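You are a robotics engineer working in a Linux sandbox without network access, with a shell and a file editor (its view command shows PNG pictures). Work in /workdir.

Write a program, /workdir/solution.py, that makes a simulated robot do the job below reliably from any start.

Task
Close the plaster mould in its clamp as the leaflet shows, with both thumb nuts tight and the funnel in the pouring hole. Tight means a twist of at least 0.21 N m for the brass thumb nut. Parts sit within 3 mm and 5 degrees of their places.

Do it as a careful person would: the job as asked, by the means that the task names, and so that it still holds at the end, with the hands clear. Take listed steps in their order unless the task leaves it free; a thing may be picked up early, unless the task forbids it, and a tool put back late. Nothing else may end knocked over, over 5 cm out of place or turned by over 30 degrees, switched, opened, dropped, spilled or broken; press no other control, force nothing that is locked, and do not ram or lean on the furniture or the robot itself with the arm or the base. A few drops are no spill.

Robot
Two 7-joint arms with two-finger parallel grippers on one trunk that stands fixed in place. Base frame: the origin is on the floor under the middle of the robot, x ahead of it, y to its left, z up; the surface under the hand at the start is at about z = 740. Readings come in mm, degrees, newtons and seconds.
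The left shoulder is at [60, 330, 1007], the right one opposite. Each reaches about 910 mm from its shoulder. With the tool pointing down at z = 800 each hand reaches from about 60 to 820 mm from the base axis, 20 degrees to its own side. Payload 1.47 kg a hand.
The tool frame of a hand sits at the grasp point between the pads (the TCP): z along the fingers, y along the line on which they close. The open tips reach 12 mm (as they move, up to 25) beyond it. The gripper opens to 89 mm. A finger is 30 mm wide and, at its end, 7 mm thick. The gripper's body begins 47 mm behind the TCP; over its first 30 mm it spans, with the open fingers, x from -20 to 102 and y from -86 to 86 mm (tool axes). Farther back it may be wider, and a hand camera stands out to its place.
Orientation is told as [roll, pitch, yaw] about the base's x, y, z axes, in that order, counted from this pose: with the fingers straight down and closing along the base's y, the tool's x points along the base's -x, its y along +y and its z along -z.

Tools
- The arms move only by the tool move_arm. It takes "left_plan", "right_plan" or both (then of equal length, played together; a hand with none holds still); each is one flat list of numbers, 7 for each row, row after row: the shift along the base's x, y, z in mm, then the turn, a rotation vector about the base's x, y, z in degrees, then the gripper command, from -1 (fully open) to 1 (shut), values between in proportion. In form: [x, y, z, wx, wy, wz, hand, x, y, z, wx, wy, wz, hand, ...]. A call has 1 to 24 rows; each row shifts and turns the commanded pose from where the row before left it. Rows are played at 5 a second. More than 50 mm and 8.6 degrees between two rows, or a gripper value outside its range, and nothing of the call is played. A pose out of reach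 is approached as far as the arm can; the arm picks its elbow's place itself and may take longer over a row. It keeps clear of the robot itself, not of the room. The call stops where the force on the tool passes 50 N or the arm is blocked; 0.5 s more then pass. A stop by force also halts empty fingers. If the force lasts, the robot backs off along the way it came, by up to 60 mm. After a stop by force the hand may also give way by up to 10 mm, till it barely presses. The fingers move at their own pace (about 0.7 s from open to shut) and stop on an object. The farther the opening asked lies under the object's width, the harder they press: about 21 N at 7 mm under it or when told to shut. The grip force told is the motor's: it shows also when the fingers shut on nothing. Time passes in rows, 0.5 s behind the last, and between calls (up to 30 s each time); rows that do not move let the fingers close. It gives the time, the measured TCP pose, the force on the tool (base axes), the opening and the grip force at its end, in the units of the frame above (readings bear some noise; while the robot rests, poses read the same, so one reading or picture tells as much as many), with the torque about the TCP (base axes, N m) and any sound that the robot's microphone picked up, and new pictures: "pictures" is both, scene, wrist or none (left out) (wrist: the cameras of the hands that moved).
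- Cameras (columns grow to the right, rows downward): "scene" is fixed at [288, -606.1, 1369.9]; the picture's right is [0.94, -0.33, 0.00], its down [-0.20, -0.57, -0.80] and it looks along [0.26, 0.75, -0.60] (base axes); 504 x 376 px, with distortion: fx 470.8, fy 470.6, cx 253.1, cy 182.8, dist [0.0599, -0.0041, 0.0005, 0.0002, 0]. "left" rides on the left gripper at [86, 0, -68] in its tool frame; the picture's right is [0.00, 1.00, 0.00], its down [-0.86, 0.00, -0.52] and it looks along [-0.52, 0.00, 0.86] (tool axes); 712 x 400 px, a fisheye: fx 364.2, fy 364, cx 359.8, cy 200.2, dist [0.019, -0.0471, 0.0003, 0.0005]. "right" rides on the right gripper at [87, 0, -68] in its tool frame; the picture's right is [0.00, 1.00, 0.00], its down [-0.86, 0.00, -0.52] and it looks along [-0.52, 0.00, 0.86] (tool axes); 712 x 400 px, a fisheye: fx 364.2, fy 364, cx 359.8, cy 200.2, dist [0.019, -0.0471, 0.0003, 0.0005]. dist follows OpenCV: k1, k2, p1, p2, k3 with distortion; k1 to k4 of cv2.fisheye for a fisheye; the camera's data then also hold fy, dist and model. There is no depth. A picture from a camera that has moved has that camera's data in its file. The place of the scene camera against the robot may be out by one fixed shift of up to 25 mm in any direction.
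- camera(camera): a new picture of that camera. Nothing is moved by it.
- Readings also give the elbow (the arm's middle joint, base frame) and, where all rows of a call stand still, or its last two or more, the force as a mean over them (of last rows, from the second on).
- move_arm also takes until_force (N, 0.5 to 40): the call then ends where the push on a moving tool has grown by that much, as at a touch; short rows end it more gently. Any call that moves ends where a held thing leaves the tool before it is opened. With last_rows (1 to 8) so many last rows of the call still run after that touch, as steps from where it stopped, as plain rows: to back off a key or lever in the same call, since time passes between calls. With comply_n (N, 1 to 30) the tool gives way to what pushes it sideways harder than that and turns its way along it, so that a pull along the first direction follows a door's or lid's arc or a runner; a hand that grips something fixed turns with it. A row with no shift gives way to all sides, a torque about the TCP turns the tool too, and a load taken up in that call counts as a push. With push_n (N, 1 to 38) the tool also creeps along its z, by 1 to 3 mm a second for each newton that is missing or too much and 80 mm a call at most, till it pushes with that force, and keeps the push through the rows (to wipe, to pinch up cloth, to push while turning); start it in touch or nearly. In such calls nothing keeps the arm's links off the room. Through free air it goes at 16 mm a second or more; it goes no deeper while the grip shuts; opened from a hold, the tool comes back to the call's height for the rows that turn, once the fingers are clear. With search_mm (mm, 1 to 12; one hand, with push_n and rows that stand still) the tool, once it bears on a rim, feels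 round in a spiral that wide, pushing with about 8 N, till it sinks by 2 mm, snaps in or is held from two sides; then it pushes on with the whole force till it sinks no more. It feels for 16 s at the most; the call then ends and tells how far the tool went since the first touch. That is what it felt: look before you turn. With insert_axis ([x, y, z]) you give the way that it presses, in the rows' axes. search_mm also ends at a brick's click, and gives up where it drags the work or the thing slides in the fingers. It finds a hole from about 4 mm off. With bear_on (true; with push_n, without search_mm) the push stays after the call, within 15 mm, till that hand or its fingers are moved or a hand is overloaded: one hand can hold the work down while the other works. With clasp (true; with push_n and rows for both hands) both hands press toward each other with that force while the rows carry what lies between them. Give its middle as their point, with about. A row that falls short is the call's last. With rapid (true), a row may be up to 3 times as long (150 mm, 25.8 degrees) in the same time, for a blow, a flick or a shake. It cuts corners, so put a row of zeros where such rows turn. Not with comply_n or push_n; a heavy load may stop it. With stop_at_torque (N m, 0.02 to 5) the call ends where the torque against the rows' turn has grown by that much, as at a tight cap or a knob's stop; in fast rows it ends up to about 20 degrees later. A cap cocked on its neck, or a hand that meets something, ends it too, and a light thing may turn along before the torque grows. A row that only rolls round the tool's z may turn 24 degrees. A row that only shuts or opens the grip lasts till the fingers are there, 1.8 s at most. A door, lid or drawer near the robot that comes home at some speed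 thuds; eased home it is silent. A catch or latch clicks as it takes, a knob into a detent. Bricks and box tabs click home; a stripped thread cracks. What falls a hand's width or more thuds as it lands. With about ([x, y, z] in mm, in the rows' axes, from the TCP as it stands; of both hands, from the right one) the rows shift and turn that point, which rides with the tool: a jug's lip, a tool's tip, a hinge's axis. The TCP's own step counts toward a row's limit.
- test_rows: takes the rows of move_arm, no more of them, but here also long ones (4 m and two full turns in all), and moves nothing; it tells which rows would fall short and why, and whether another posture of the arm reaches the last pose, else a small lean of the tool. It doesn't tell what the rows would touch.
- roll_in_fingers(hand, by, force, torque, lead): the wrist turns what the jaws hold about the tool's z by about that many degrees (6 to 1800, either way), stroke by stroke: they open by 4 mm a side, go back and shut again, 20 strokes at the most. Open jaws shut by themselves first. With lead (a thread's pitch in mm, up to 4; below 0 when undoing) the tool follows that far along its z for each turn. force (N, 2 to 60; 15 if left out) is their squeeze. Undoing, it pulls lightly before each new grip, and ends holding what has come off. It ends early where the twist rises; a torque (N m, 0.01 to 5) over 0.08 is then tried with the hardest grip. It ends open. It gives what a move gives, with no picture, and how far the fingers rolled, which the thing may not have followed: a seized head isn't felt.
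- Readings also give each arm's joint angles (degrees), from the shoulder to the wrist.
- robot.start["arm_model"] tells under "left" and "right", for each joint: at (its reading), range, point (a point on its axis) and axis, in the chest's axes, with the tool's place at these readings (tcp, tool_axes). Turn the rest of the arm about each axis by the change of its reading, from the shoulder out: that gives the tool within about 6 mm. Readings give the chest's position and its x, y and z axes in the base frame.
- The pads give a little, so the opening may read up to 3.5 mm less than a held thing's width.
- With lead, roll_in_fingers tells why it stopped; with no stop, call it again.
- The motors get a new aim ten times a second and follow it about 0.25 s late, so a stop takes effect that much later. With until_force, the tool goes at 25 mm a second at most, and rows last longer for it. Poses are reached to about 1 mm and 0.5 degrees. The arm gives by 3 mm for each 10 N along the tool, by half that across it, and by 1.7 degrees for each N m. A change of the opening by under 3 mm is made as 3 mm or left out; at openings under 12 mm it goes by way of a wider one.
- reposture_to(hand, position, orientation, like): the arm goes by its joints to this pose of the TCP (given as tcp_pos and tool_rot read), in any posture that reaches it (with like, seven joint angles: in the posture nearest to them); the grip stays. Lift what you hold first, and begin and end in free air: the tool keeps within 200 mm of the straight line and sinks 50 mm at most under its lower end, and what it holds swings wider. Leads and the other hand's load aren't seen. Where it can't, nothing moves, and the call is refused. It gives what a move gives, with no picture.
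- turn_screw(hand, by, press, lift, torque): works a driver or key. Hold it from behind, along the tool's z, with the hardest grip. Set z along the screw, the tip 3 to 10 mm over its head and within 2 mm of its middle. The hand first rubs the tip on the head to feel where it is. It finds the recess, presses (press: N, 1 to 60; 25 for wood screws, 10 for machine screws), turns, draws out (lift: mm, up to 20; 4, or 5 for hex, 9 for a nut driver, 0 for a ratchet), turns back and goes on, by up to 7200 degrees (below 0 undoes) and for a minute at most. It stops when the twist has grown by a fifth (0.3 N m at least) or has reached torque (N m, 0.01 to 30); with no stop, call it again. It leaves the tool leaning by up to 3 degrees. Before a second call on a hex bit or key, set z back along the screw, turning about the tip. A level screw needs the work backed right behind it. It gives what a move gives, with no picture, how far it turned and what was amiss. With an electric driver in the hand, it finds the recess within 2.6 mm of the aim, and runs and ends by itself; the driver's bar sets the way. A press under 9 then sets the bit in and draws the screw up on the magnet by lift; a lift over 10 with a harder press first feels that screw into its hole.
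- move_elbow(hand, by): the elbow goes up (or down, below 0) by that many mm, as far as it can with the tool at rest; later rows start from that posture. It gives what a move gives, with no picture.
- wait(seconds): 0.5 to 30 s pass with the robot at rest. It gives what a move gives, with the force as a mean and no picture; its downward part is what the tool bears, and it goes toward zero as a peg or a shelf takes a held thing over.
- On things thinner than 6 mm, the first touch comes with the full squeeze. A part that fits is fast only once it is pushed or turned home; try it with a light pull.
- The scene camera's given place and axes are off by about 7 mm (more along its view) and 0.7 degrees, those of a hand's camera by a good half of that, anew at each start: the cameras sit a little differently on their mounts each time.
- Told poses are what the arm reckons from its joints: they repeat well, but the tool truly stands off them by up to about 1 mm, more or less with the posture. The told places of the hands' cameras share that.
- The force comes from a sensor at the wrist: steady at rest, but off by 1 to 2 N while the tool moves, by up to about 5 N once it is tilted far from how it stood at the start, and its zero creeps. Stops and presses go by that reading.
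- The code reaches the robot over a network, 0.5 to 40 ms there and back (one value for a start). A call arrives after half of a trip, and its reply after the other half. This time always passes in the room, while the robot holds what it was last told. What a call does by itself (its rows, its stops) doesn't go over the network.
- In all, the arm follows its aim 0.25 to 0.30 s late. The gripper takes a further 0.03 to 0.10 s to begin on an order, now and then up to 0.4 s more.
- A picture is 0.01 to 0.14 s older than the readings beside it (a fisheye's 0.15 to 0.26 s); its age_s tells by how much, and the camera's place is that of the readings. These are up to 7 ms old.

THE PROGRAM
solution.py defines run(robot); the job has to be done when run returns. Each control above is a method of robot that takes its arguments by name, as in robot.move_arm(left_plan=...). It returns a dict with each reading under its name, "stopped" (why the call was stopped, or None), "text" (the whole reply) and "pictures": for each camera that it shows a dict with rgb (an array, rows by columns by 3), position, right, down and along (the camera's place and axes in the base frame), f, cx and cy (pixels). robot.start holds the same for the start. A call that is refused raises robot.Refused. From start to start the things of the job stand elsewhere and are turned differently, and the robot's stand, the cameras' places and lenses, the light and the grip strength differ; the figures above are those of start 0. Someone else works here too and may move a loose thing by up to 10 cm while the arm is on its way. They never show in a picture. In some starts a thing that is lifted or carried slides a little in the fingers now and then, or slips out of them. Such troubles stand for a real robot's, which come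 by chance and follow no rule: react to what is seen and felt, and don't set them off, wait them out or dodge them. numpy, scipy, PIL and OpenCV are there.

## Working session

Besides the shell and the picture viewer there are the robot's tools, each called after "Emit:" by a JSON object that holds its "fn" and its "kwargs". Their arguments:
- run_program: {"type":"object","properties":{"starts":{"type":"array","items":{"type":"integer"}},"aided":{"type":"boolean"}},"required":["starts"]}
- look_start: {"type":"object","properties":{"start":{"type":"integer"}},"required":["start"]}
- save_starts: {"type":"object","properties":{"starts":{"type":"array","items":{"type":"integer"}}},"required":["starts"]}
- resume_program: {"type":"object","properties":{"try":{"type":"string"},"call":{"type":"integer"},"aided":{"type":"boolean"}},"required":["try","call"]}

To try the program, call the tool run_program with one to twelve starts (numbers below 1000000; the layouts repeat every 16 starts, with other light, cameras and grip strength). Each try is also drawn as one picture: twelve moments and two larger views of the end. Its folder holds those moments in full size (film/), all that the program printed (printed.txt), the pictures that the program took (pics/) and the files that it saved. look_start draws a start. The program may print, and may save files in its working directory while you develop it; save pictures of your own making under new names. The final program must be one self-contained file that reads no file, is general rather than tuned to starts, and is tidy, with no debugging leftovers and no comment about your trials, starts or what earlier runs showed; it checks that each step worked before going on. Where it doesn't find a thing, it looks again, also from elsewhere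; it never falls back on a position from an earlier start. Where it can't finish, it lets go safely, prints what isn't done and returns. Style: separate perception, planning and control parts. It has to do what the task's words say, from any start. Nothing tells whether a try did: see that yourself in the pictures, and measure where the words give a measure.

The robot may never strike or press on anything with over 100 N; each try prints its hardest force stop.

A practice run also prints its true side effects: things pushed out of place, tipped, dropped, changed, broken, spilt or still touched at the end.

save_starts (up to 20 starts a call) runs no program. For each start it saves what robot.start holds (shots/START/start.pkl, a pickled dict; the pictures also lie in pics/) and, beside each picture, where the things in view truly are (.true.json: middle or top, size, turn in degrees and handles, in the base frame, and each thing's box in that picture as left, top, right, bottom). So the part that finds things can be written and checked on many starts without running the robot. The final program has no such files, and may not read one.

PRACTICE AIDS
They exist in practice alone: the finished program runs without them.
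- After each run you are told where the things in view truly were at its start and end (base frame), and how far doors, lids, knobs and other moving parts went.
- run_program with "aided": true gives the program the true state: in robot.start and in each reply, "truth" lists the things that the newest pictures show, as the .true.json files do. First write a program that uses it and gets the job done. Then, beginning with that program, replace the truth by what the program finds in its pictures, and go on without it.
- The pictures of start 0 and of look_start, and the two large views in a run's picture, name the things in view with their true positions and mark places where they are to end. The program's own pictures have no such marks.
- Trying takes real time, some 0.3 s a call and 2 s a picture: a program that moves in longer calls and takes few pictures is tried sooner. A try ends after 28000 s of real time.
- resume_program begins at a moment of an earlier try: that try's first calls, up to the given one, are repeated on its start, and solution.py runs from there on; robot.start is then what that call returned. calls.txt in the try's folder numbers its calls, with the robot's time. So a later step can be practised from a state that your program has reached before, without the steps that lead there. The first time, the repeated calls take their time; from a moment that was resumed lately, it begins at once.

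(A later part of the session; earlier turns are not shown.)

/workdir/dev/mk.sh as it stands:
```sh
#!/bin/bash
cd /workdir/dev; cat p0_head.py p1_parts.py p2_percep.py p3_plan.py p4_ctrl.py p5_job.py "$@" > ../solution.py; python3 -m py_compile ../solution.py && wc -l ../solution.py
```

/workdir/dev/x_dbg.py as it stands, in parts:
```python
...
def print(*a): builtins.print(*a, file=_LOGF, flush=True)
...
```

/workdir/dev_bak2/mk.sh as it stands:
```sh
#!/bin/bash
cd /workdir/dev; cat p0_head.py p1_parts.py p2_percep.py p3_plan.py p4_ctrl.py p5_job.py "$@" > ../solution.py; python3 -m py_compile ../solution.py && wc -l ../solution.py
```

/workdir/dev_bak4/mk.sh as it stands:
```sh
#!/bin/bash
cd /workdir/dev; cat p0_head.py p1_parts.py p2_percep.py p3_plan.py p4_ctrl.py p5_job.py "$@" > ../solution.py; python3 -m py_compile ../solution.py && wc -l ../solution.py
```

Emit:
{"fn": "run_program", "kwargs": {"starts": [160,161,162,163,164,165,166,167,168,169,170,171]}}

```text
start 160: the program ran to its end; ended at 985 s after 511 calls; force stops 0; side effects: none; picture: runs/033_start160/film.png
truly, at the start (base frame, mm): mould clamp base middle [613.0, 58.0, 774.0], turned 90.0 degrees; blue mould half middle [371.0, 117.0, 749.0], turned 26.0 degrees; pink mould half middle [489.0, -191.0, 749.0], turned -112.0 degrees; clamp bar middle [629.0, -185.0, 745.0], turned 109.0 degrees; brass guide pin middle [533.0, 299.0, 754.0], turned -115.0 degrees; brass guide pin middle [743.0, -27.0, 754.0], turned -83.0 degrees; small yellow funnel middle [552.0, 191.0, 760.0], turned -139.0 degrees; brass thumb nut middle [433.0, -46.0, 747.0], turned -1.0 degrees; brass thumb nut middle [726.0, -140.0, 747.0], turned 28.0 degrees; pin holder middle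 [635.0, 255.0, 750.0], turned -90.0 degrees; short upright panel middle [532.0, -415.0, 778.0], turned -90.0 degrees; short upright panel middle [574.0, -415.0, 778.0], turned -90.0 degrees; short upright panel middle [616.0, -415.0, 778.0], turned -90.0 degrees; panel holder middle [595.0, -415.0, 748.0], turned -90.0 degrees; long back panel middle [658.0, -415.0, 778.0], turned -90.0 degrees
truly, at the end (base frame, mm): mould clamp base middle [612.0, 58.0, 774.0], turned 90.0 degrees; blue mould half middle [613.0, 58.0, 761.0], turned -90.0 degrees; pink mould half middle [614.0, 58.0, 779.0], turned -90.0 degrees; clamp bar middle [613.0, 59.0, 793.0], turned -90.0 degrees; small yellow funnel middle [614.0, 58.0, 803.0], turned -1.0 degrees; brass thumb nut middle [613.0, 122.0, 805.0], turned -34.0 degrees; brass thumb nut middle [612.0, -6.0, 805.0], turned 43.0 degrees; short upright panel middle [532.0, -415.0, 778.0], turned -90.0 degrees; short upright panel middle [574.0, -415.0, 778.0], turned -90.0 degrees; short upright panel middle [616.0, -415.0, 778.0], turned -90.0 degrees; panel holder middle [595.0, -415.0, 748.0], turned -90.0 degrees; long back panel middle [658.0, -415.0, 778.0], turned -90.0 degrees; pin holder middle [635.0, 255.0, 750.0], turned -90.0 degrees
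Setback: the funnel is not between the fingers.
The mould is closed, clamped and has its funnel.

start 161: the program ran to its end; ended at 858 s after 433 calls; force stops 0; side effects: none; picture: runs/033_start161/film.png
truly, at the start (base frame, mm): mould clamp base middle [464.0, 42.0, 774.0], turned -166.0 degrees; blue mould half middle [521.0, 185.0, 749.0], turned 162.0 degrees; pink mould half middle [610.0, -118.0, 749.0], turned 92.0 degrees; clamp bar middle [716.0, -18.0, 745.0], turned -75.0 degrees; brass guide pin middle [672.0, 297.0, 754.0], turned 110.0 degrees; brass guide pin middle [749.0, 95.0, 754.0], turned -152.0 degrees; small yellow funnel middle [598.0, 327.0, 760.0], turned -126.0 degrees; brass thumb nut middle [642.0, 79.0, 747.0], turned 77.0 degrees; brass thumb nut middle [595.0, -273.0, 747.0], turned 12.0 degrees; pin holder middle [635.0, 205.0, 750.0], turned -90.0 degrees; short upright panel middle [532.0, -465.0, 778.0], turned -90.0 degrees; short upright panel middle [574.0, -465.0, 778.0], turned -90.0 degrees
truly, at the end (base frame, mm): mould clamp base middle [464.0, 42.0, 774.0], turned -166.0 degrees; blue mould half middle [465.0, 42.0, 761.0], turned -166.0 degrees; pink mould half middle [465.0, 42.0, 779.0], turned 14.0 degrees; clamp bar middle [464.0, 41.0, 793.0], turned 14.0 degrees; small yellow funnel middle [465.0, 42.0, 803.0], turned -158.0 degrees; brass thumb nut middle [527.0, 57.0, 805.0], turned 21.0 degrees; brass thumb nut middle [402.0, 27.0, 805.0], turned 56.0 degrees; short upright panel middle [532.0, -465.0, 778.0], turned -90.0 degrees; short upright panel middle [574.0, -465.0, 778.0], turned -90.0 degrees; short upright panel middle [616.0, -465.0, 778.0], turned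 -90.0 degrees; panel holder middle [595.0, -465.0, 748.0], turned -90.0 degrees; long back panel middle [658.0, -465.0, 778.0], turned -90.0 degrees
The mould is closed, clamped and has its funnel.

start 162: the program ran to its end; ended at 850 s after 445 calls; force stops 0; side effects: none; picture: runs/033_start162/film.png
truly, at the start (base frame, mm): mould clamp base middle [458.0, -53.0, 774.0], turned 1.0 degrees; blue mould half middle [458.0, 108.0, 749.0], turned -71.0 degrees; pink mould half middle [489.0, -223.0, 749.0], turned 26.0 degrees; clamp bar middle [706.0, -336.0, 745.0], turned -73.0 degrees; brass guide pin middle [718.0, 174.0, 754.0], turned -20.0 degrees; brass guide pin middle [511.0, -130.0, 754.0], turned -113.0 degrees; small yellow funnel middle [603.0, -4.0, 760.0], turned -109.0 degrees; brass thumb nut middle [735.0, 86.0, 747.0], turned -89.0 degrees; brass thumb nut middle [597.0, -107.0, 747.0], turned -152.0 degrees; pin holder middle [635.0, 155.0, 750.0], turned -90.0 degrees; short upright panel middle [532.0, -515.0, 778.0], turned -90.0 degrees; short upright panel middle [574.0, -515.0, 778.0], turned -90.0 degrees
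truly, at the end (base frame, mm): mould clamp base middle [458.0, -53.0, 774.0], turned 1.0 degrees; blue mould half middle [459.0, -53.0, 761.0], turned 1.0 degrees; pink mould half middle [459.0, -53.0, 779.0], turned 1.0 degrees; clamp bar middle [459.0, -53.0, 793.0], turned -179.0 degrees; small yellow funnel middle [460.0, -53.0, 803.0], turned -108.0 degrees; brass thumb nut middle [394.0, -54.0, 805.0], turned 19.0 degrees; brass thumb nut middle [522.0, -51.0, 805.0], turned 137.0 degrees; short upright panel middle [532.0, -515.0, 778.0], turned -90.0 degrees; short upright panel middle [574.0, -515.0, 778.0], turned -90.0 degrees; short upright panel middle [616.0, -515.0, 778.0], turned -90.0 degrees; panel holder middle [595.0, -515.0, 748.0], turned -90.0 degrees; long back panel middle [658.0, -515.0, 778.0], turned -90.0 degrees
The mould is closed, clamped and has its funnel.

start 163: the program ran to its end; ended at 991 s after 497 calls; force stops 0; side effects: none; picture: runs/033_start163/film.png
truly, at the start (base frame, mm): mould clamp base middle [575.0, -60.0, 774.0], turned -90.0 degrees; blue mould half middle [348.0, 7.0, 749.0], turned 60.0 degrees; pink mould half middle [383.0, -154.0, 749.0], turned -66.0 degrees; clamp bar middle [544.0, -269.0, 745.0], turned 95.0 degrees; brass guide pin middle [721.0, -49.0, 754.0], turned 137.0 degrees; brass guide pin middle [635.0, 259.0, 745.0], turned -106.0 degrees; small yellow funnel middle [437.0, 7.0, 760.0], turned 70.0 degrees; brass thumb nut middle [757.0, -337.0, 747.0], turned -32.0 degrees; brass thumb nut middle [718.0, 193.0, 747.0], turned -121.0 degrees; pin holder middle [576.0, 192.0, 750.0], turned -98.0 degrees; short upright panel middle [532.0, -515.0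, 778.0], turned -90.0 degrees; short upright panel middle [574.0, -515.0, 778.0], turned -90.0 degrees; short upright panel middle [616.0, -515.0, 778.0], turned -90.0 degrees; long back panel middle [658.0, -515.0, 778.0], turned -90.0 degrees; panel holder middle [595.0, -515.0, 748.0], turned -90.0 degrees; mould leaflet middle [869.0, -74.0, 873.0], turned -87.0 degrees
truly, at the end (base frame, mm): mould clamp base middle [575.0, -59.0, 774.0], turned -90.0 degrees; blue mould half middle [575.0, -58.0, 761.0], turned 90.0 degrees; pink mould half middle [575.0, -58.0, 779.0], turned -90.0 degrees; clamp bar middle [575.0, -58.0, 793.0], turned 90.0 degrees; small yellow funnel middle [576.0, -57.0, 803.0], turned 70.0 degrees; brass thumb nut middle [575.0, -123.0, 805.0], turned 84.0 degrees; brass thumb nut middle [575.0, 5.0, 805.0], turned 158.0 degrees; short upright panel middle [532.0, -515.0, 778.0], turned -90.0 degrees; short upright panel middle [574.0, -515.0, 778.0], turned -90.0 degrees; short upright panel middle [616.0, -515.0, 778.0], turned -90.0 degrees; panel holder middle [595.0, -515.0, 748.0], turned -90.0 degrees; pin holder middle [576.0, 192.0, 750.0], turned -98.0 degrees; long back panel middle [658.0, -515.0, 778.0], turned -90.0 degrees
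The mould is closed, clamped and has its funnel.

start 164: the program ran to its end; ended at 921 s after 492 calls; force stops 0; side effects: none; picture: runs/033_start164/film.png
truly, at the start (base frame, mm): mould clamp base middle [525.0, -67.0, 774.0], turned -102.0 degrees; blue mould half middle [729.0, 88.0, 749.0], turned -109.0 degrees; pink mould half middle [588.0, -245.0, 749.0], turned 57.0 degrees; clamp bar middle [699.0, -205.0, 745.0], turned -69.0 degrees; brass guide pin middle [722.0, 245.0, 754.0], turned 170.0 degrees; brass guide pin middle [700.0, 281.0, 754.0], turned 12.0 degrees; small yellow funnel middle [415.0, 105.0, 760.0], turned 86.0 degrees; brass thumb nut middle [507.0, 218.0, 747.0], turned 18.0 degrees; brass thumb nut middle [653.0, -68.0, 747.0], turned 52.0 degrees; pin holder middle [635.0, 155.0, 750.0], turned -90.0 degrees; short upright panel middle [532.0, -515.0, 778.0], turned -90.0 degrees; short upright panel middle [574.0, -515.0, 778.0], turned -90.0 degrees
truly, at the end (base frame, mm): mould clamp base middle [525.0, -67.0, 774.0], turned -102.0 degrees; blue mould half middle [525.0, -67.0, 761.0], turned -102.0 degrees; pink mould half middle [526.0, -67.0, 779.0], turned 78.0 degrees; clamp bar middle [526.0, -67.0, 793.0], turned -102.0 degrees; small yellow funnel middle [527.0, -67.0, 803.0], turned 59.0 degrees; brass thumb nut middle [512.0, -130.0, 805.0], turned 13.0 degrees; brass thumb nut middle [538.0, -5.0, 805.0], turned -14.0 degrees; short upright panel middle [532.0, -515.0, 778.0], turned -90.0 degrees; short upright panel middle [574.0, -515.0, 778.0], turned -90.0 degrees; short upright panel middle [616.0, -515.0, 778.0], turned -90.0 degrees; panel holder middle [595.0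, -515.0, 748.0], turned -90.0 degrees; long back panel middle [658.0, -515.0, 778.0], turned -90.0 degrees
Setback: the pink half does not sit in its place.
The mould is closed, clamped and has its funnel.

start 165: the program ran to its end; ended at 1080 s after 551 calls; force stops 0; side effects: none; picture: runs/033_start165/film.png
truly, at the start (base frame, mm): mould clamp base middle [619.0, -11.0, 774.0], turned -60.0 degrees; blue mould half middle [395.0, 80.0, 749.0], turned -142.0 degrees; pink mould half middle [550.0, -239.0, 749.0], turned 39.0 degrees; clamp bar middle [769.0, -290.0, 745.0], turned 144.0 degrees; brass guide pin middle [608.0, 110.0, 754.0], turned 128.0 degrees; brass guide pin middle [771.0, -70.0, 754.0], turned 45.0 degrees; small yellow funnel middle [531.0, 220.0, 754.0], turned -151.0 degrees; brass thumb nut middle [674.0, 230.0, 747.0], turned -151.0 degrees; brass thumb nut middle [762.0, 48.0, 747.0], turned 59.0 degrees; pin holder middle [589.0, 248.0, 750.0], turned -83.0 degrees
truly, at the end (base frame, mm): mould clamp base middle [619.0, -11.0, 774.0], turned -60.0 degrees; blue mould half middle [620.0, -11.0, 761.0], turned 120.0 degrees; pink mould half middle [620.0, -11.0, 779.0], turned -60.0 degrees; clamp bar middle [620.0, -11.0, 793.0], turned -60.0 degrees; small yellow funnel middle [620.0, -10.0, 803.0], turned -137.0 degrees; brass thumb nut middle [587.0, 44.0, 805.0], turned 137.0 degrees; brass thumb nut middle [651.0, -67.0, 805.0], turned 22.0 degrees; short upright panel middle [582.0, -465.0, 778.0], turned -90.0 degrees; short upright panel middle [624.0, -465.0, 778.0], turned -90.0 degrees; pin holder middle [589.0, 248.0, 750.0], turned -83.0 degrees; short upright panel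 middle [666.0, -465.0, 778.0], turned -90.0 degrees; panel holder middle [645.0, -465.0, 748.0], turned -90.0 degrees
Setback: the funnel does not go into its place.
The mould is closed, clamped and has its funnel.

start 166: the program ran to its end; ended at 876 s after 452 calls; force stops 0; side effects: none; picture: runs/033_start166/film.png
truly, at the start (base frame, mm): mould clamp base middle [562.0, 17.0, 774.0], turned -114.0 degrees; blue mould half middle [397.0, 142.0, 749.0], turned -61.0 degrees; pink mould half middle [425.0, -247.0, 749.0], turned 160.0 degrees; clamp bar middle [679.0, -226.0, 745.0], turned -6.0 degrees; brass guide pin middle [459.0, 230.0, 754.0], turned 162.0 degrees; brass guide pin middle [714.0, 98.0, 754.0], turned 62.0 degrees; small yellow funnel middle [557.0, 245.0, 760.0], turned 69.0 degrees; brass thumb nut middle [686.0, -64.0, 747.0], turned -146.0 degrees; brass thumb nut middle [386.0, 26.0, 747.0], turned 52.0 degrees; pin holder middle [635.0, 255.0, 750.0], turned -90.0 degrees
truly, at the end (base frame, mm): mould clamp base middle [562.0, 17.0, 774.0], turned -113.0 degrees; blue mould half middle [562.0, 17.0, 761.0], turned -113.0 degrees; pink mould half middle [563.0, 17.0, 779.0], turned -113.0 degrees; clamp bar middle [563.0, 17.0, 793.0], turned 67.0 degrees; small yellow funnel middle [563.0, 17.0, 803.0], turned 46.0 degrees; brass thumb nut middle [537.0, -42.0, 805.0], turned -161.0 degrees; brass thumb nut middle [587.0, 76.0, 805.0], turned 20.0 degrees; short upright panel middle [532.0, -415.0, 778.0], turned -90.0 degrees; short upright panel middle [574.0, -415.0, 778.0], turned -90.0 degrees; short upright panel middle [616.0, -415.0, 778.0], turned -90.0 degrees; panel holder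 middle [595.0, -415.0, 748.0], turned -90.0 degrees; long back panel middle [658.0, -415.0, 778.0], turned -90.0 degrees
The mould is closed, clamped and has its funnel.

start 167: the program ran to its end; ended at 1022 s after 552 calls; force stops 0; side effects: none; picture: runs/033_start167/film.png
truly, at the start (base frame, mm): mould clamp base middle [575.0, 40.0, 774.0], turned -90.0 degrees; blue mould half middle [713.0, 298.0, 749.0], turned -108.0 degrees; pink mould half middle [594.0, -144.0, 749.0], turned 148.0 degrees; clamp bar middle [425.0, 97.0, 745.0], turned -105.0 degrees; brass guide pin middle [579.0, 156.0, 754.0], turned 152.0 degrees; brass guide pin middle [718.0, 217.0, 754.0], turned 116.0 degrees; small yellow funnel middle [636.0, 157.0, 760.0], turned 165.0 degrees; brass thumb nut middle [547.0, 235.0, 747.0], turned -37.0 degrees; brass thumb nut middle [692.0, 41.0, 747.0], turned 91.0 degrees; pin holder middle [635.0, 255.0, 750.0], turned -90.0 degrees; short upright panel middle [532.0, -415.0, 778.0], turned -90.0 degrees; short upright panel middle [574.0, -415.0, 778.0], turned -90.0 degrees; short upright panel middle [616.0, -415.0, 778.0], turned -90.0 degrees; panel holder middle [595.0, -415.0, 748.0], turned -90.0 degrees; long back panel middle [658.0, -415.0, 778.0], turned -90.0 degrees
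truly, at the end (base frame, mm): mould clamp base middle [575.0, 40.0, 774.0], turned -90.0 degrees; blue mould half middle [576.0, 40.0, 761.0], turned -90.0 degrees; pink mould half middle [576.0, 40.0, 779.0], turned 90.0 degrees; clamp bar middle [576.0, 39.0, 793.0], turned -90.0 degrees; small yellow funnel middle [577.0, 39.0, 803.0], turned 135.0 degrees; brass thumb nut middle [575.0, 104.0, 805.0], turned -101.0 degrees; brass thumb nut middle [575.0, -24.0, 805.0], turned 67.0 degrees; short upright panel middle [532.0, -415.0, 778.0], turned -90.0 degrees; short upright panel middle [574.0, -415.0, 778.0], turned -90.0 degrees; short upright panel middle [616.0, -415.0, 778.0], turned -90.0 degrees; panel holder middle [595.0, -415.0, 748.0], turned -90.0 degrees; long back panel middle [658.0, -415.0, 778.0], turned -90.0 degrees
Setback: the pink half is not between the fingers.
Setback: the funnel does not sit in its place.
The mould is closed, clamped and has its funnel.

start 168: the program ran to its end; ended at 919 s after 476 calls; force stops 0; side effects: none; picture: runs/033_start168/film.png
truly, at the start (base frame, mm): mould clamp base middle [504.0, -5.0, 774.0], turned 130.0 degrees; blue mould half middle [666.0, 27.0, 749.0], turned 38.0 degrees; pink mould half middle [561.0, -223.0, 749.0], turned -94.0 degrees; clamp bar middle [731.0, -202.0, 745.0], turned 52.0 degrees; brass guide pin middle [643.0, 123.0, 754.0], turned -39.0 degrees; brass guide pin middle [756.0, 217.0, 754.0], turned -56.0 degrees; small yellow funnel middle [480.0, 283.0, 760.0], turned 116.0 degrees; brass thumb nut middle [522.0, 186.0, 747.0], turned -129.0 degrees; brass thumb nut middle [654.0, -335.0, 747.0], turned -130.0 degrees; short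 upright panel middle [582.0, -465.0, 778.0], turned -90.0 degrees; short upright panel middle [624.0, -465.0, 778.0], turned -90.0 degrees
truly, at the end (base frame, mm): mould clamp base middle [504.0, -6.0, 774.0], turned 130.0 degrees; blue mould half middle [504.0, -6.0, 761.0], turned -50.0 degrees; pink mould half middle [504.0, -6.0, 779.0], turned 130.0 degrees; clamp bar middle [504.0, -5.0, 793.0], turned -50.0 degrees; small yellow funnel middle [504.0, -4.0, 803.0], turned 81.0 degrees; brass thumb nut middle [463.0, 44.0, 805.0], turned 157.0 degrees; brass thumb nut middle [545.0, -55.0, 805.0], turned 151.0 degrees; short upright panel middle [582.0, -465.0, 778.0], turned -90.0 degrees; short upright panel middle [624.0, -465.0, 778.0], turned -90.0 degrees; short upright panel middle [666.0, -465.0, 778.0], turned -90.0 degrees; panel holder middle [645.0, -465.0, 748.0], turned -90.0 degrees
The mould is closed, clamped and has its funnel.

start 169: the program ran to its end; ended at 843 s after 444 calls; force stops 0; side effects: none; picture: runs/033_start169/film.png
truly, at the start (base frame, mm): mould clamp base middle [596.0, -65.0, 774.0], turned -91.0 degrees; blue mould half middle [389.0, 19.0, 749.0], turned -49.0 degrees; pink mould half middle [453.0, -229.0, 749.0], turned -1.0 degrees; clamp bar middle [612.0, -309.0, 745.0], turned -89.0 degrees; brass guide pin middle [564.0, 255.0, 754.0], turned 51.0 degrees; brass guide pin middle [688.0, 40.0, 754.0], turned 136.0 degrees; small yellow funnel middle [428.0, -80.0, 760.0], turned -29.0 degrees; brass thumb nut middle [705.0, 158.0, 747.0], turned 162.0 degrees; brass thumb nut middle [527.0, 162.0, 747.0], turned -111.0 degrees; pin holder middle [635.0, 155.0,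 750.0], turned -90.0 degrees; short upright panel middle [532.0, -515.0, 778.0], turned -90.0 degrees; short upright panel middle [574.0, -515.0, 778.0], turned -90.0 degrees
truly, at the end (base frame, mm): mould clamp base middle [596.0, -65.0, 774.0], turned -91.0 degrees; blue mould half middle [596.0, -65.0, 761.0], turned -91.0 degrees; pink mould half middle [597.0, -65.0, 779.0], turned 89.0 degrees; clamp bar middle [597.0, -64.0, 793.0], turned -91.0 degrees; small yellow funnel middle [598.0, -64.0, 803.0], turned -15.0 degrees; brass thumb nut middle [595.0, -129.0, 805.0], turned 134.0 degrees; brass thumb nut middle [597.0, -1.0, 805.0], turned 171.0 degrees; short upright panel middle [532.0, -515.0, 778.0], turned -90.0 degrees; short upright panel middle [574.0, -515.0, 778.0], turned -90.0 degrees; short upright panel middle [616.0, -515.0, 778.0], turned -90.0 degrees; panel holder middle [595.0, -515.0, 748.0], turned -90.0 degrees; long back panel middle [658.0, -515.0, 778.0], turned -90.0 degrees
The mould is closed, clamped and has its funnel.

start 170: the program ran to its end; ended at 986 s after 505 calls; force stops 0; side effects: none; picture: runs/033_start170/film.png
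truly, at the start (base frame, mm): mould clamp base middle [579.0, 9.0, 774.0], turned -94.0 degrees; blue mould half middle [550.0, 207.0, 749.0], turned -99.0 degrees; pink mould half middle [427.0, 94.0, 749.0], turned -3.0 degrees; clamp bar middle [517.0, -232.0, 745.0], turned 63.0 degrees; brass guide pin middle [476.0, 147.0, 754.0], turned -136.0 degrees; brass guide pin middle [445.0, 201.0, 754.0], turned 38.0 degrees; small yellow funnel middle [421.0, -2.0, 760.0], turned -160.0 degrees; brass thumb nut middle [431.0, 185.0, 747.0], turned -133.0 degrees; brass thumb nut middle [684.0, -6.0, 747.0], turned -31.0 degrees; pin holder middle [635.0, 205.0, 750.0], turned -90.0 degrees; short upright panel middle [532.0, -465.0, 778.0], turned -90.0 degrees; short upright panel middle [574.0, -465.0, 778.0], turned -90.0 degrees
truly, at the end (base frame, mm): mould clamp base middle [578.0, 8.0, 774.0], turned -94.0 degrees; blue mould half middle [579.0, 8.0, 761.0], turned -94.0 degrees; pink mould half middle [580.0, 8.0, 779.0], turned -94.0 degrees; clamp bar middle [579.0, 9.0, 793.0], turned 86.0 degrees; small yellow funnel middle [580.0, 9.0, 803.0], turned -164.0 degrees; brass thumb nut middle [583.0, 72.0, 805.0], turned 175.0 degrees; brass thumb nut middle [574.0, -56.0, 805.0], turned -92.0 degrees; short upright panel middle [532.0, -465.0, 778.0], turned -90.0 degrees; short upright panel middle [574.0, -465.0, 778.0], turned -90.0 degrees; short upright panel middle [616.0, -465.0, 778.0], turned -90.0 degrees; panel holder middle [595.0, -465.0, 748.0], turned -90.0 degrees; long back panel middle [658.0, -465.0, 778.0], turned -90.0 degrees
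Setback: the thumb nut is not between the fingers.
The mould is closed, clamped and has its funnel.

start 171: the program ran to its end; ended at 832 s after 432 calls; force stops 0; side effects: none; picture: runs/033_start171/film.png
truly, at the start (base frame, mm): mould clamp base middle [566.0, -84.0, 774.0], turned -85.0 degrees; blue mould half middle [713.0, 157.0, 749.0], turned -79.0 degrees; pink mould half middle [401.0, -14.0, 749.0], turned -16.0 degrees; clamp bar middle [533.0, -324.0, 745.0], turned -46.0 degrees; brass guide pin middle [551.0, 234.0, 754.0], turned 23.0 degrees; brass guide pin middle [686.0, 268.0, 754.0], turned 11.0 degrees; small yellow funnel middle [693.0, -86.0, 760.0], turned 53.0 degrees; brass thumb nut middle [492.0, -212.0, 747.0], turned 135.0 degrees; brass thumb nut middle [405.0, -314.0, 747.0], turned -121.0 degrees; short upright panel middle [574.0, -515.0, 778.0], turned -90.0 degrees; short upright panel middle [532.0, -515.0, 778.0], turned -90.0 degrees; short upright panel middle [616.0, -515.0, 778.0], turned -90.0 degrees; long back panel middle [658.0, -515.0, 778.0], turned -90.0 degrees; panel holder middle [595.0, -515.0, 748.0], turned -90.0 degrees; pin holder middle [635.0, 155.0, 750.0], turned -90.0 degrees; sealed casting stone tub middle [900.0, -395.0, 813.0], turned -98.0 degrees
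truly, at the end (base frame, mm): mould clamp base middle [566.0, -85.0, 774.0], turned -86.0 degrees; blue mould half middle [566.0, -85.0, 761.0], turned -86.0 degrees; pink mould half middle [567.0, -85.0, 779.0], turned 94.0 degrees; clamp bar middle [567.0, -85.0, 793.0], turned -86.0 degrees; brass guide pin middle [564.0, -53.0, 772.0], turned -48.0 degrees; brass guide pin middle [569.0, -118.0, 772.0], turned -59.0 degrees; small yellow funnel middle [567.0, -85.0, 803.0], turned 43.0 degrees; brass thumb nut middle [571.0, -149.0, 805.0], turned 133.0 degrees; brass thumb nut middle [561.0, -21.0, 805.0], turned -135.0 degrees; short upright panel middle [532.0, -515.0, 778.0], turned -90.0 degrees; short upright panel middle [574.0, -515.0, 778.0], turned -90.0 degrees; short upright panel middle [616.0, -515.0, 778.0], turned -90.0 degrees; panel holder middle [595.0, -515.0, 748.0], turned -90.0 degrees; long back panel middle [658.0, -515.0, 778.0], turned -90.0 degrees
The mould is closed, clamped and has its funnel.
```

```bash
cd /workdir/runs; ls 033_start160/pics | head -8; ls 033_start160/pics | wc -l; cat ../dev/mont.py; for s in 160 164 165 167 170; do python3 - $s <<'E'
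import sys,re
L=[l.split() for l in open(f'/workdir/runs/033_start{sys.argv[1]}/calls.txt')]
k=''.join({'wait':'w','camera':'c','move_arm':'m','reposture_to':'r','roll_in_fingers':'S'}[l[3]] for l in L)
print(sys.argv[1],[m.start()+1 for m in re.finditer(r'(?:rm?wc){6,}',k)])
E
done
```

```text
000_left.json
000_left.png
000_right.json
000_right.png
000_scene.json
000_scene.png
006_left.json
006_left.png
226
import cv2,numpy as np,glob,sys
# mont.py dir size cols key...
d,size,cols=sys.argv[1],int(sys.argv[2]),int(sys.argv[3])
fs=[g for k in sys.argv[4:] for g in sorted(glob.glob(f'{d}/{k}*.png'))]
out=np.zeros((size*((len(fs)+cols-1)//cols),size*cols,3),np.uint8)
for k,f in enumerate(fs):
    i=cv2.imread(f); s=size/max(i.shape[:2]); i=cv2.resize(i,(min(size,int(i.shape[1]*s)),min(size,int(i.shape[0]*s))),interpolation=cv2.INTER_AREA if s<1 else cv2.INTER_CUBIC)
    y,x=k//cols*size,k%cols*size; out[y:y+i.shape[0],x:x+i.shape[1]]=i; cv2.putText(out,f.split('/')[-1][:-4],(x+4,y+16),0,0.55,(0,255,255),1)
cv2.imwrite('/tmp/m.png',out)
160 [32, 86, 430, 452]
164 [32, 86, 240, 262]
165 [32, 86, 475, 497]
167 [32, 86, 221, 243, 498, 520]
170 [32, 86, 319, 341]
```

```bash
cd /workdir/runs; cat > ../dev/t_set.py <<'E'
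import cv2,numpy as np,glob,sys,os
rows=[]
for a in sys.argv[1:]:
    run,n=a.split(':'); fs=sorted(glob.glob(f'/workdir/runs/{run}/pics/*t.png'),key=lambda f:int(os.path.basename(f).split('_')[0]))
    fs=[f for f in fs if int(os.path.basename(f).split('_')[0])<int(n)][-4:]
    row=[]
    for f in fs:
        im=cv2.imread(f)[20:340,166:546].copy(); cv2.putText(im,run[-3:]+' '+os.path.basename(f)[:-4],(4,16),0,0.55,(0,255,255),1); row.append(im)
    rows.append(np.hstack(row))
cv2.imwrite('/tmp/m.png',np.vstack(rows))
E
python3 ../dev/t_set.py 033_start160:430 033_start167:221 033_start170:319; cp /tmp/m.png /tmp/m1.png;  python3 ../dev/t_set.py 033_start164:240 033_start165:475 033_start167:498
```

```text
(no output)
```

View /tmp/m1.png

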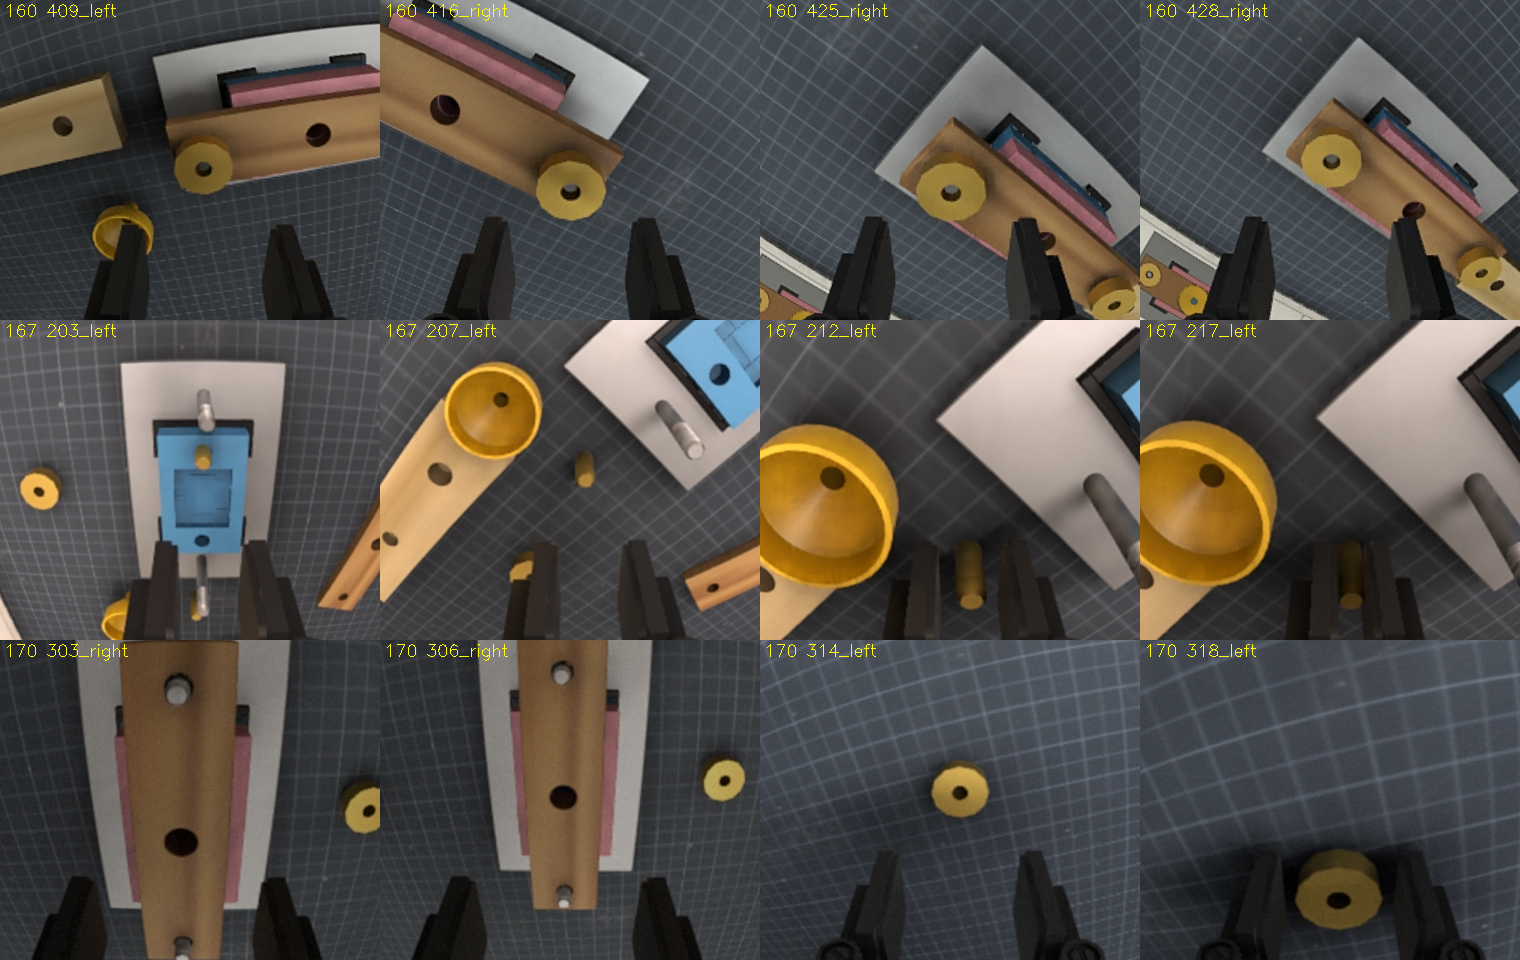

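View /tmp/m.png

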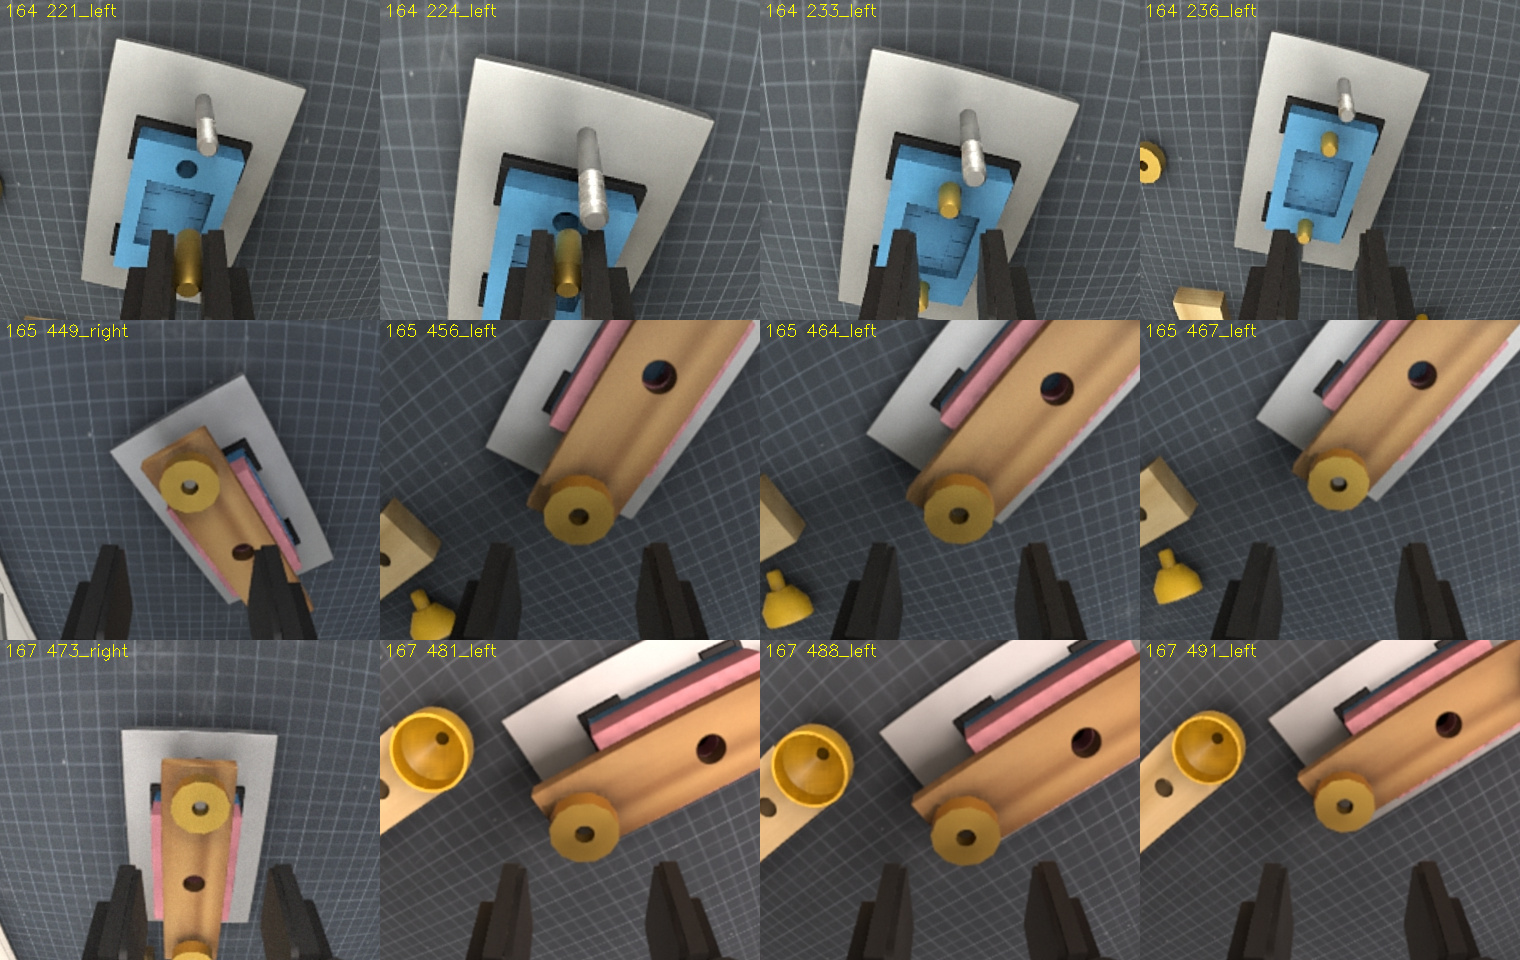

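```bash
cd /workdir/runs; cat > ../dev/t_set.py <<'E'
import cv2,numpy as np,glob,sys,os
rows=[]
for a in sys.argv[1:]:
    run,n=a.split(':'); fs=sorted(glob.glob(f'/workdir/runs/{run}/pics/*t.png'),key=lambda f:int(os.path.basename(f).split('_')[0]))
    fs=[f for f in fs if not os.path.basename(f).startswith('000')]
    calls=[int(l.split()[0]) for l in open(f'/workdir/runs/{run}/calls.txt') if l.split()[3]=='camera']; assert len(calls)==len(fs)
    row=[]
    for c,f in [(c,f) for c,f in zip(calls,fs) if c<int(n)][-4:]:
        im=cv2.imread(f)[20:340,166:546].copy(); cv2.putText(im,f'{run[-3:]} call {c} '+os.path.basename(f)[:-4],(4,16),0,0.55,(0,255,255),1); row.append(im)
    rows.append(np.hstack(row))
cv2.imwrite('/tmp/m.png',np.vstack(rows))
E
python3 ../dev/t_set.py 033_start160:430 033_start167:221 033_start170:319; cp /tmp/m.png /tmp/m1.png;  python3 ../dev/t_set.py 033_start164:240 033_start165:475 033_start167:498
```

```text
(no output)
```

View /tmp/m1.png

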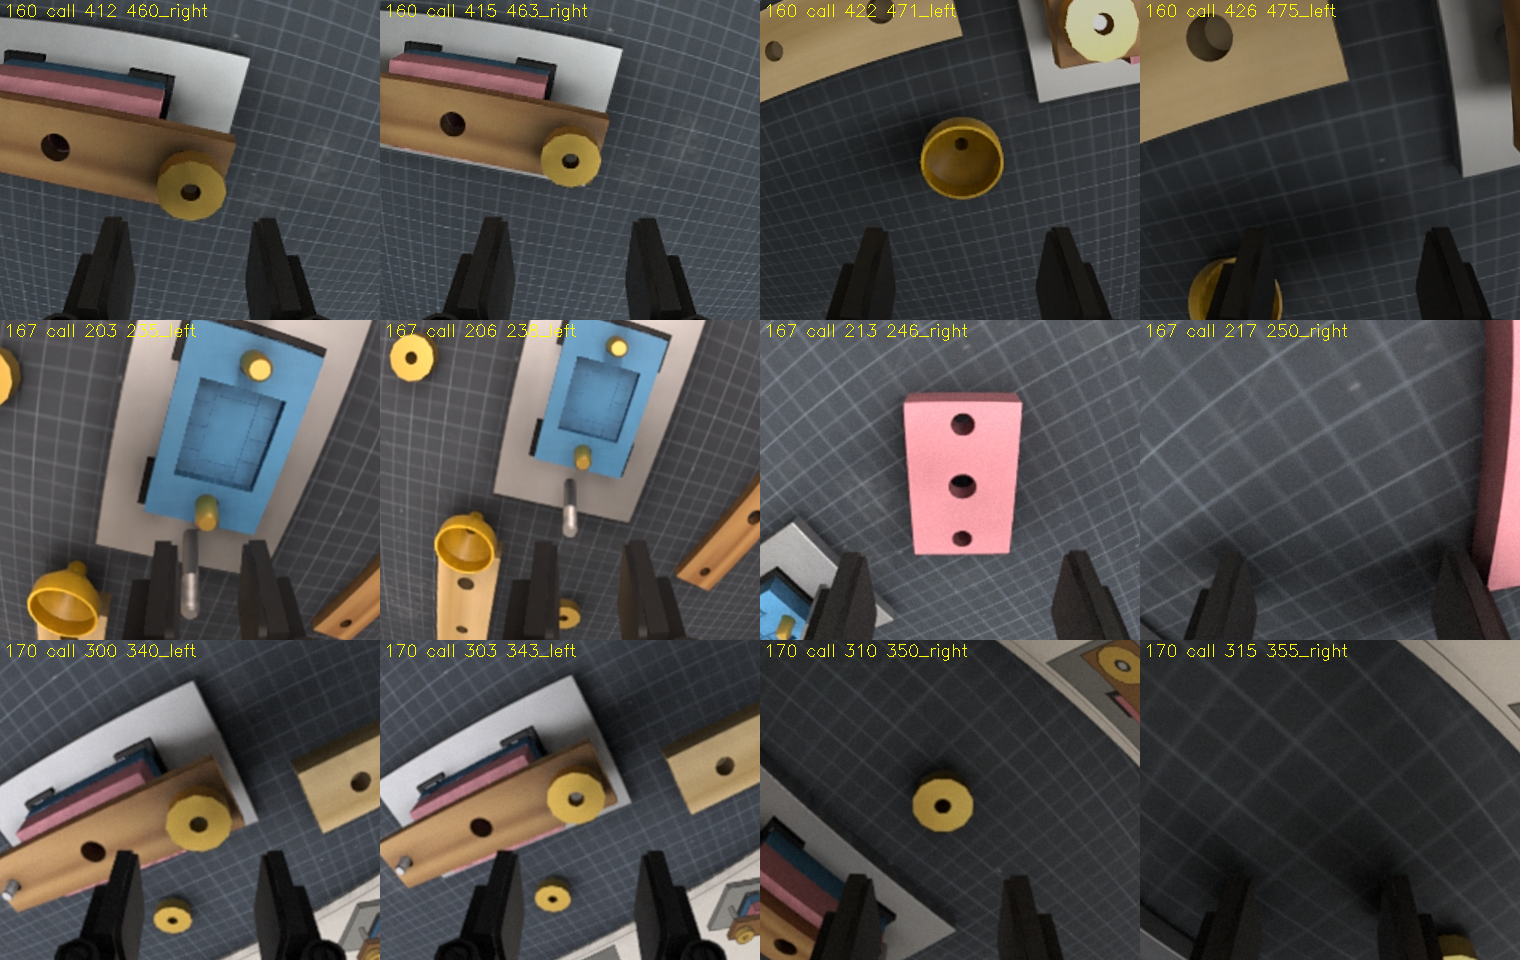

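View /tmp/m.png

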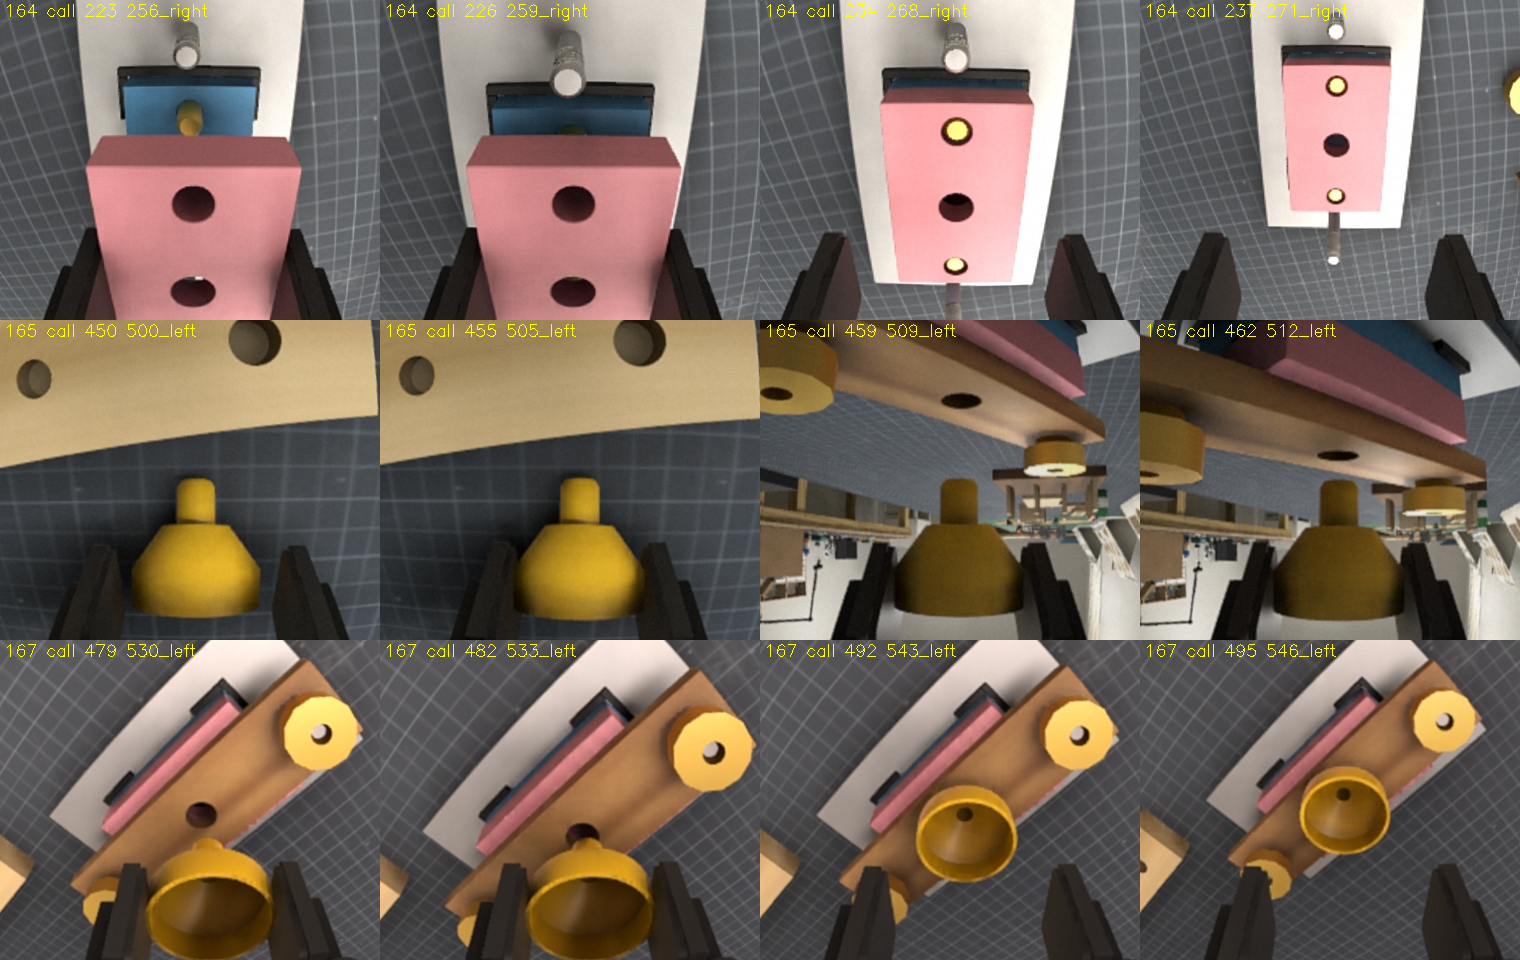

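```bash
cd /workdir/dev; ./mk.sh x_dbg.py
```

```text
1991 ../solution.py
```

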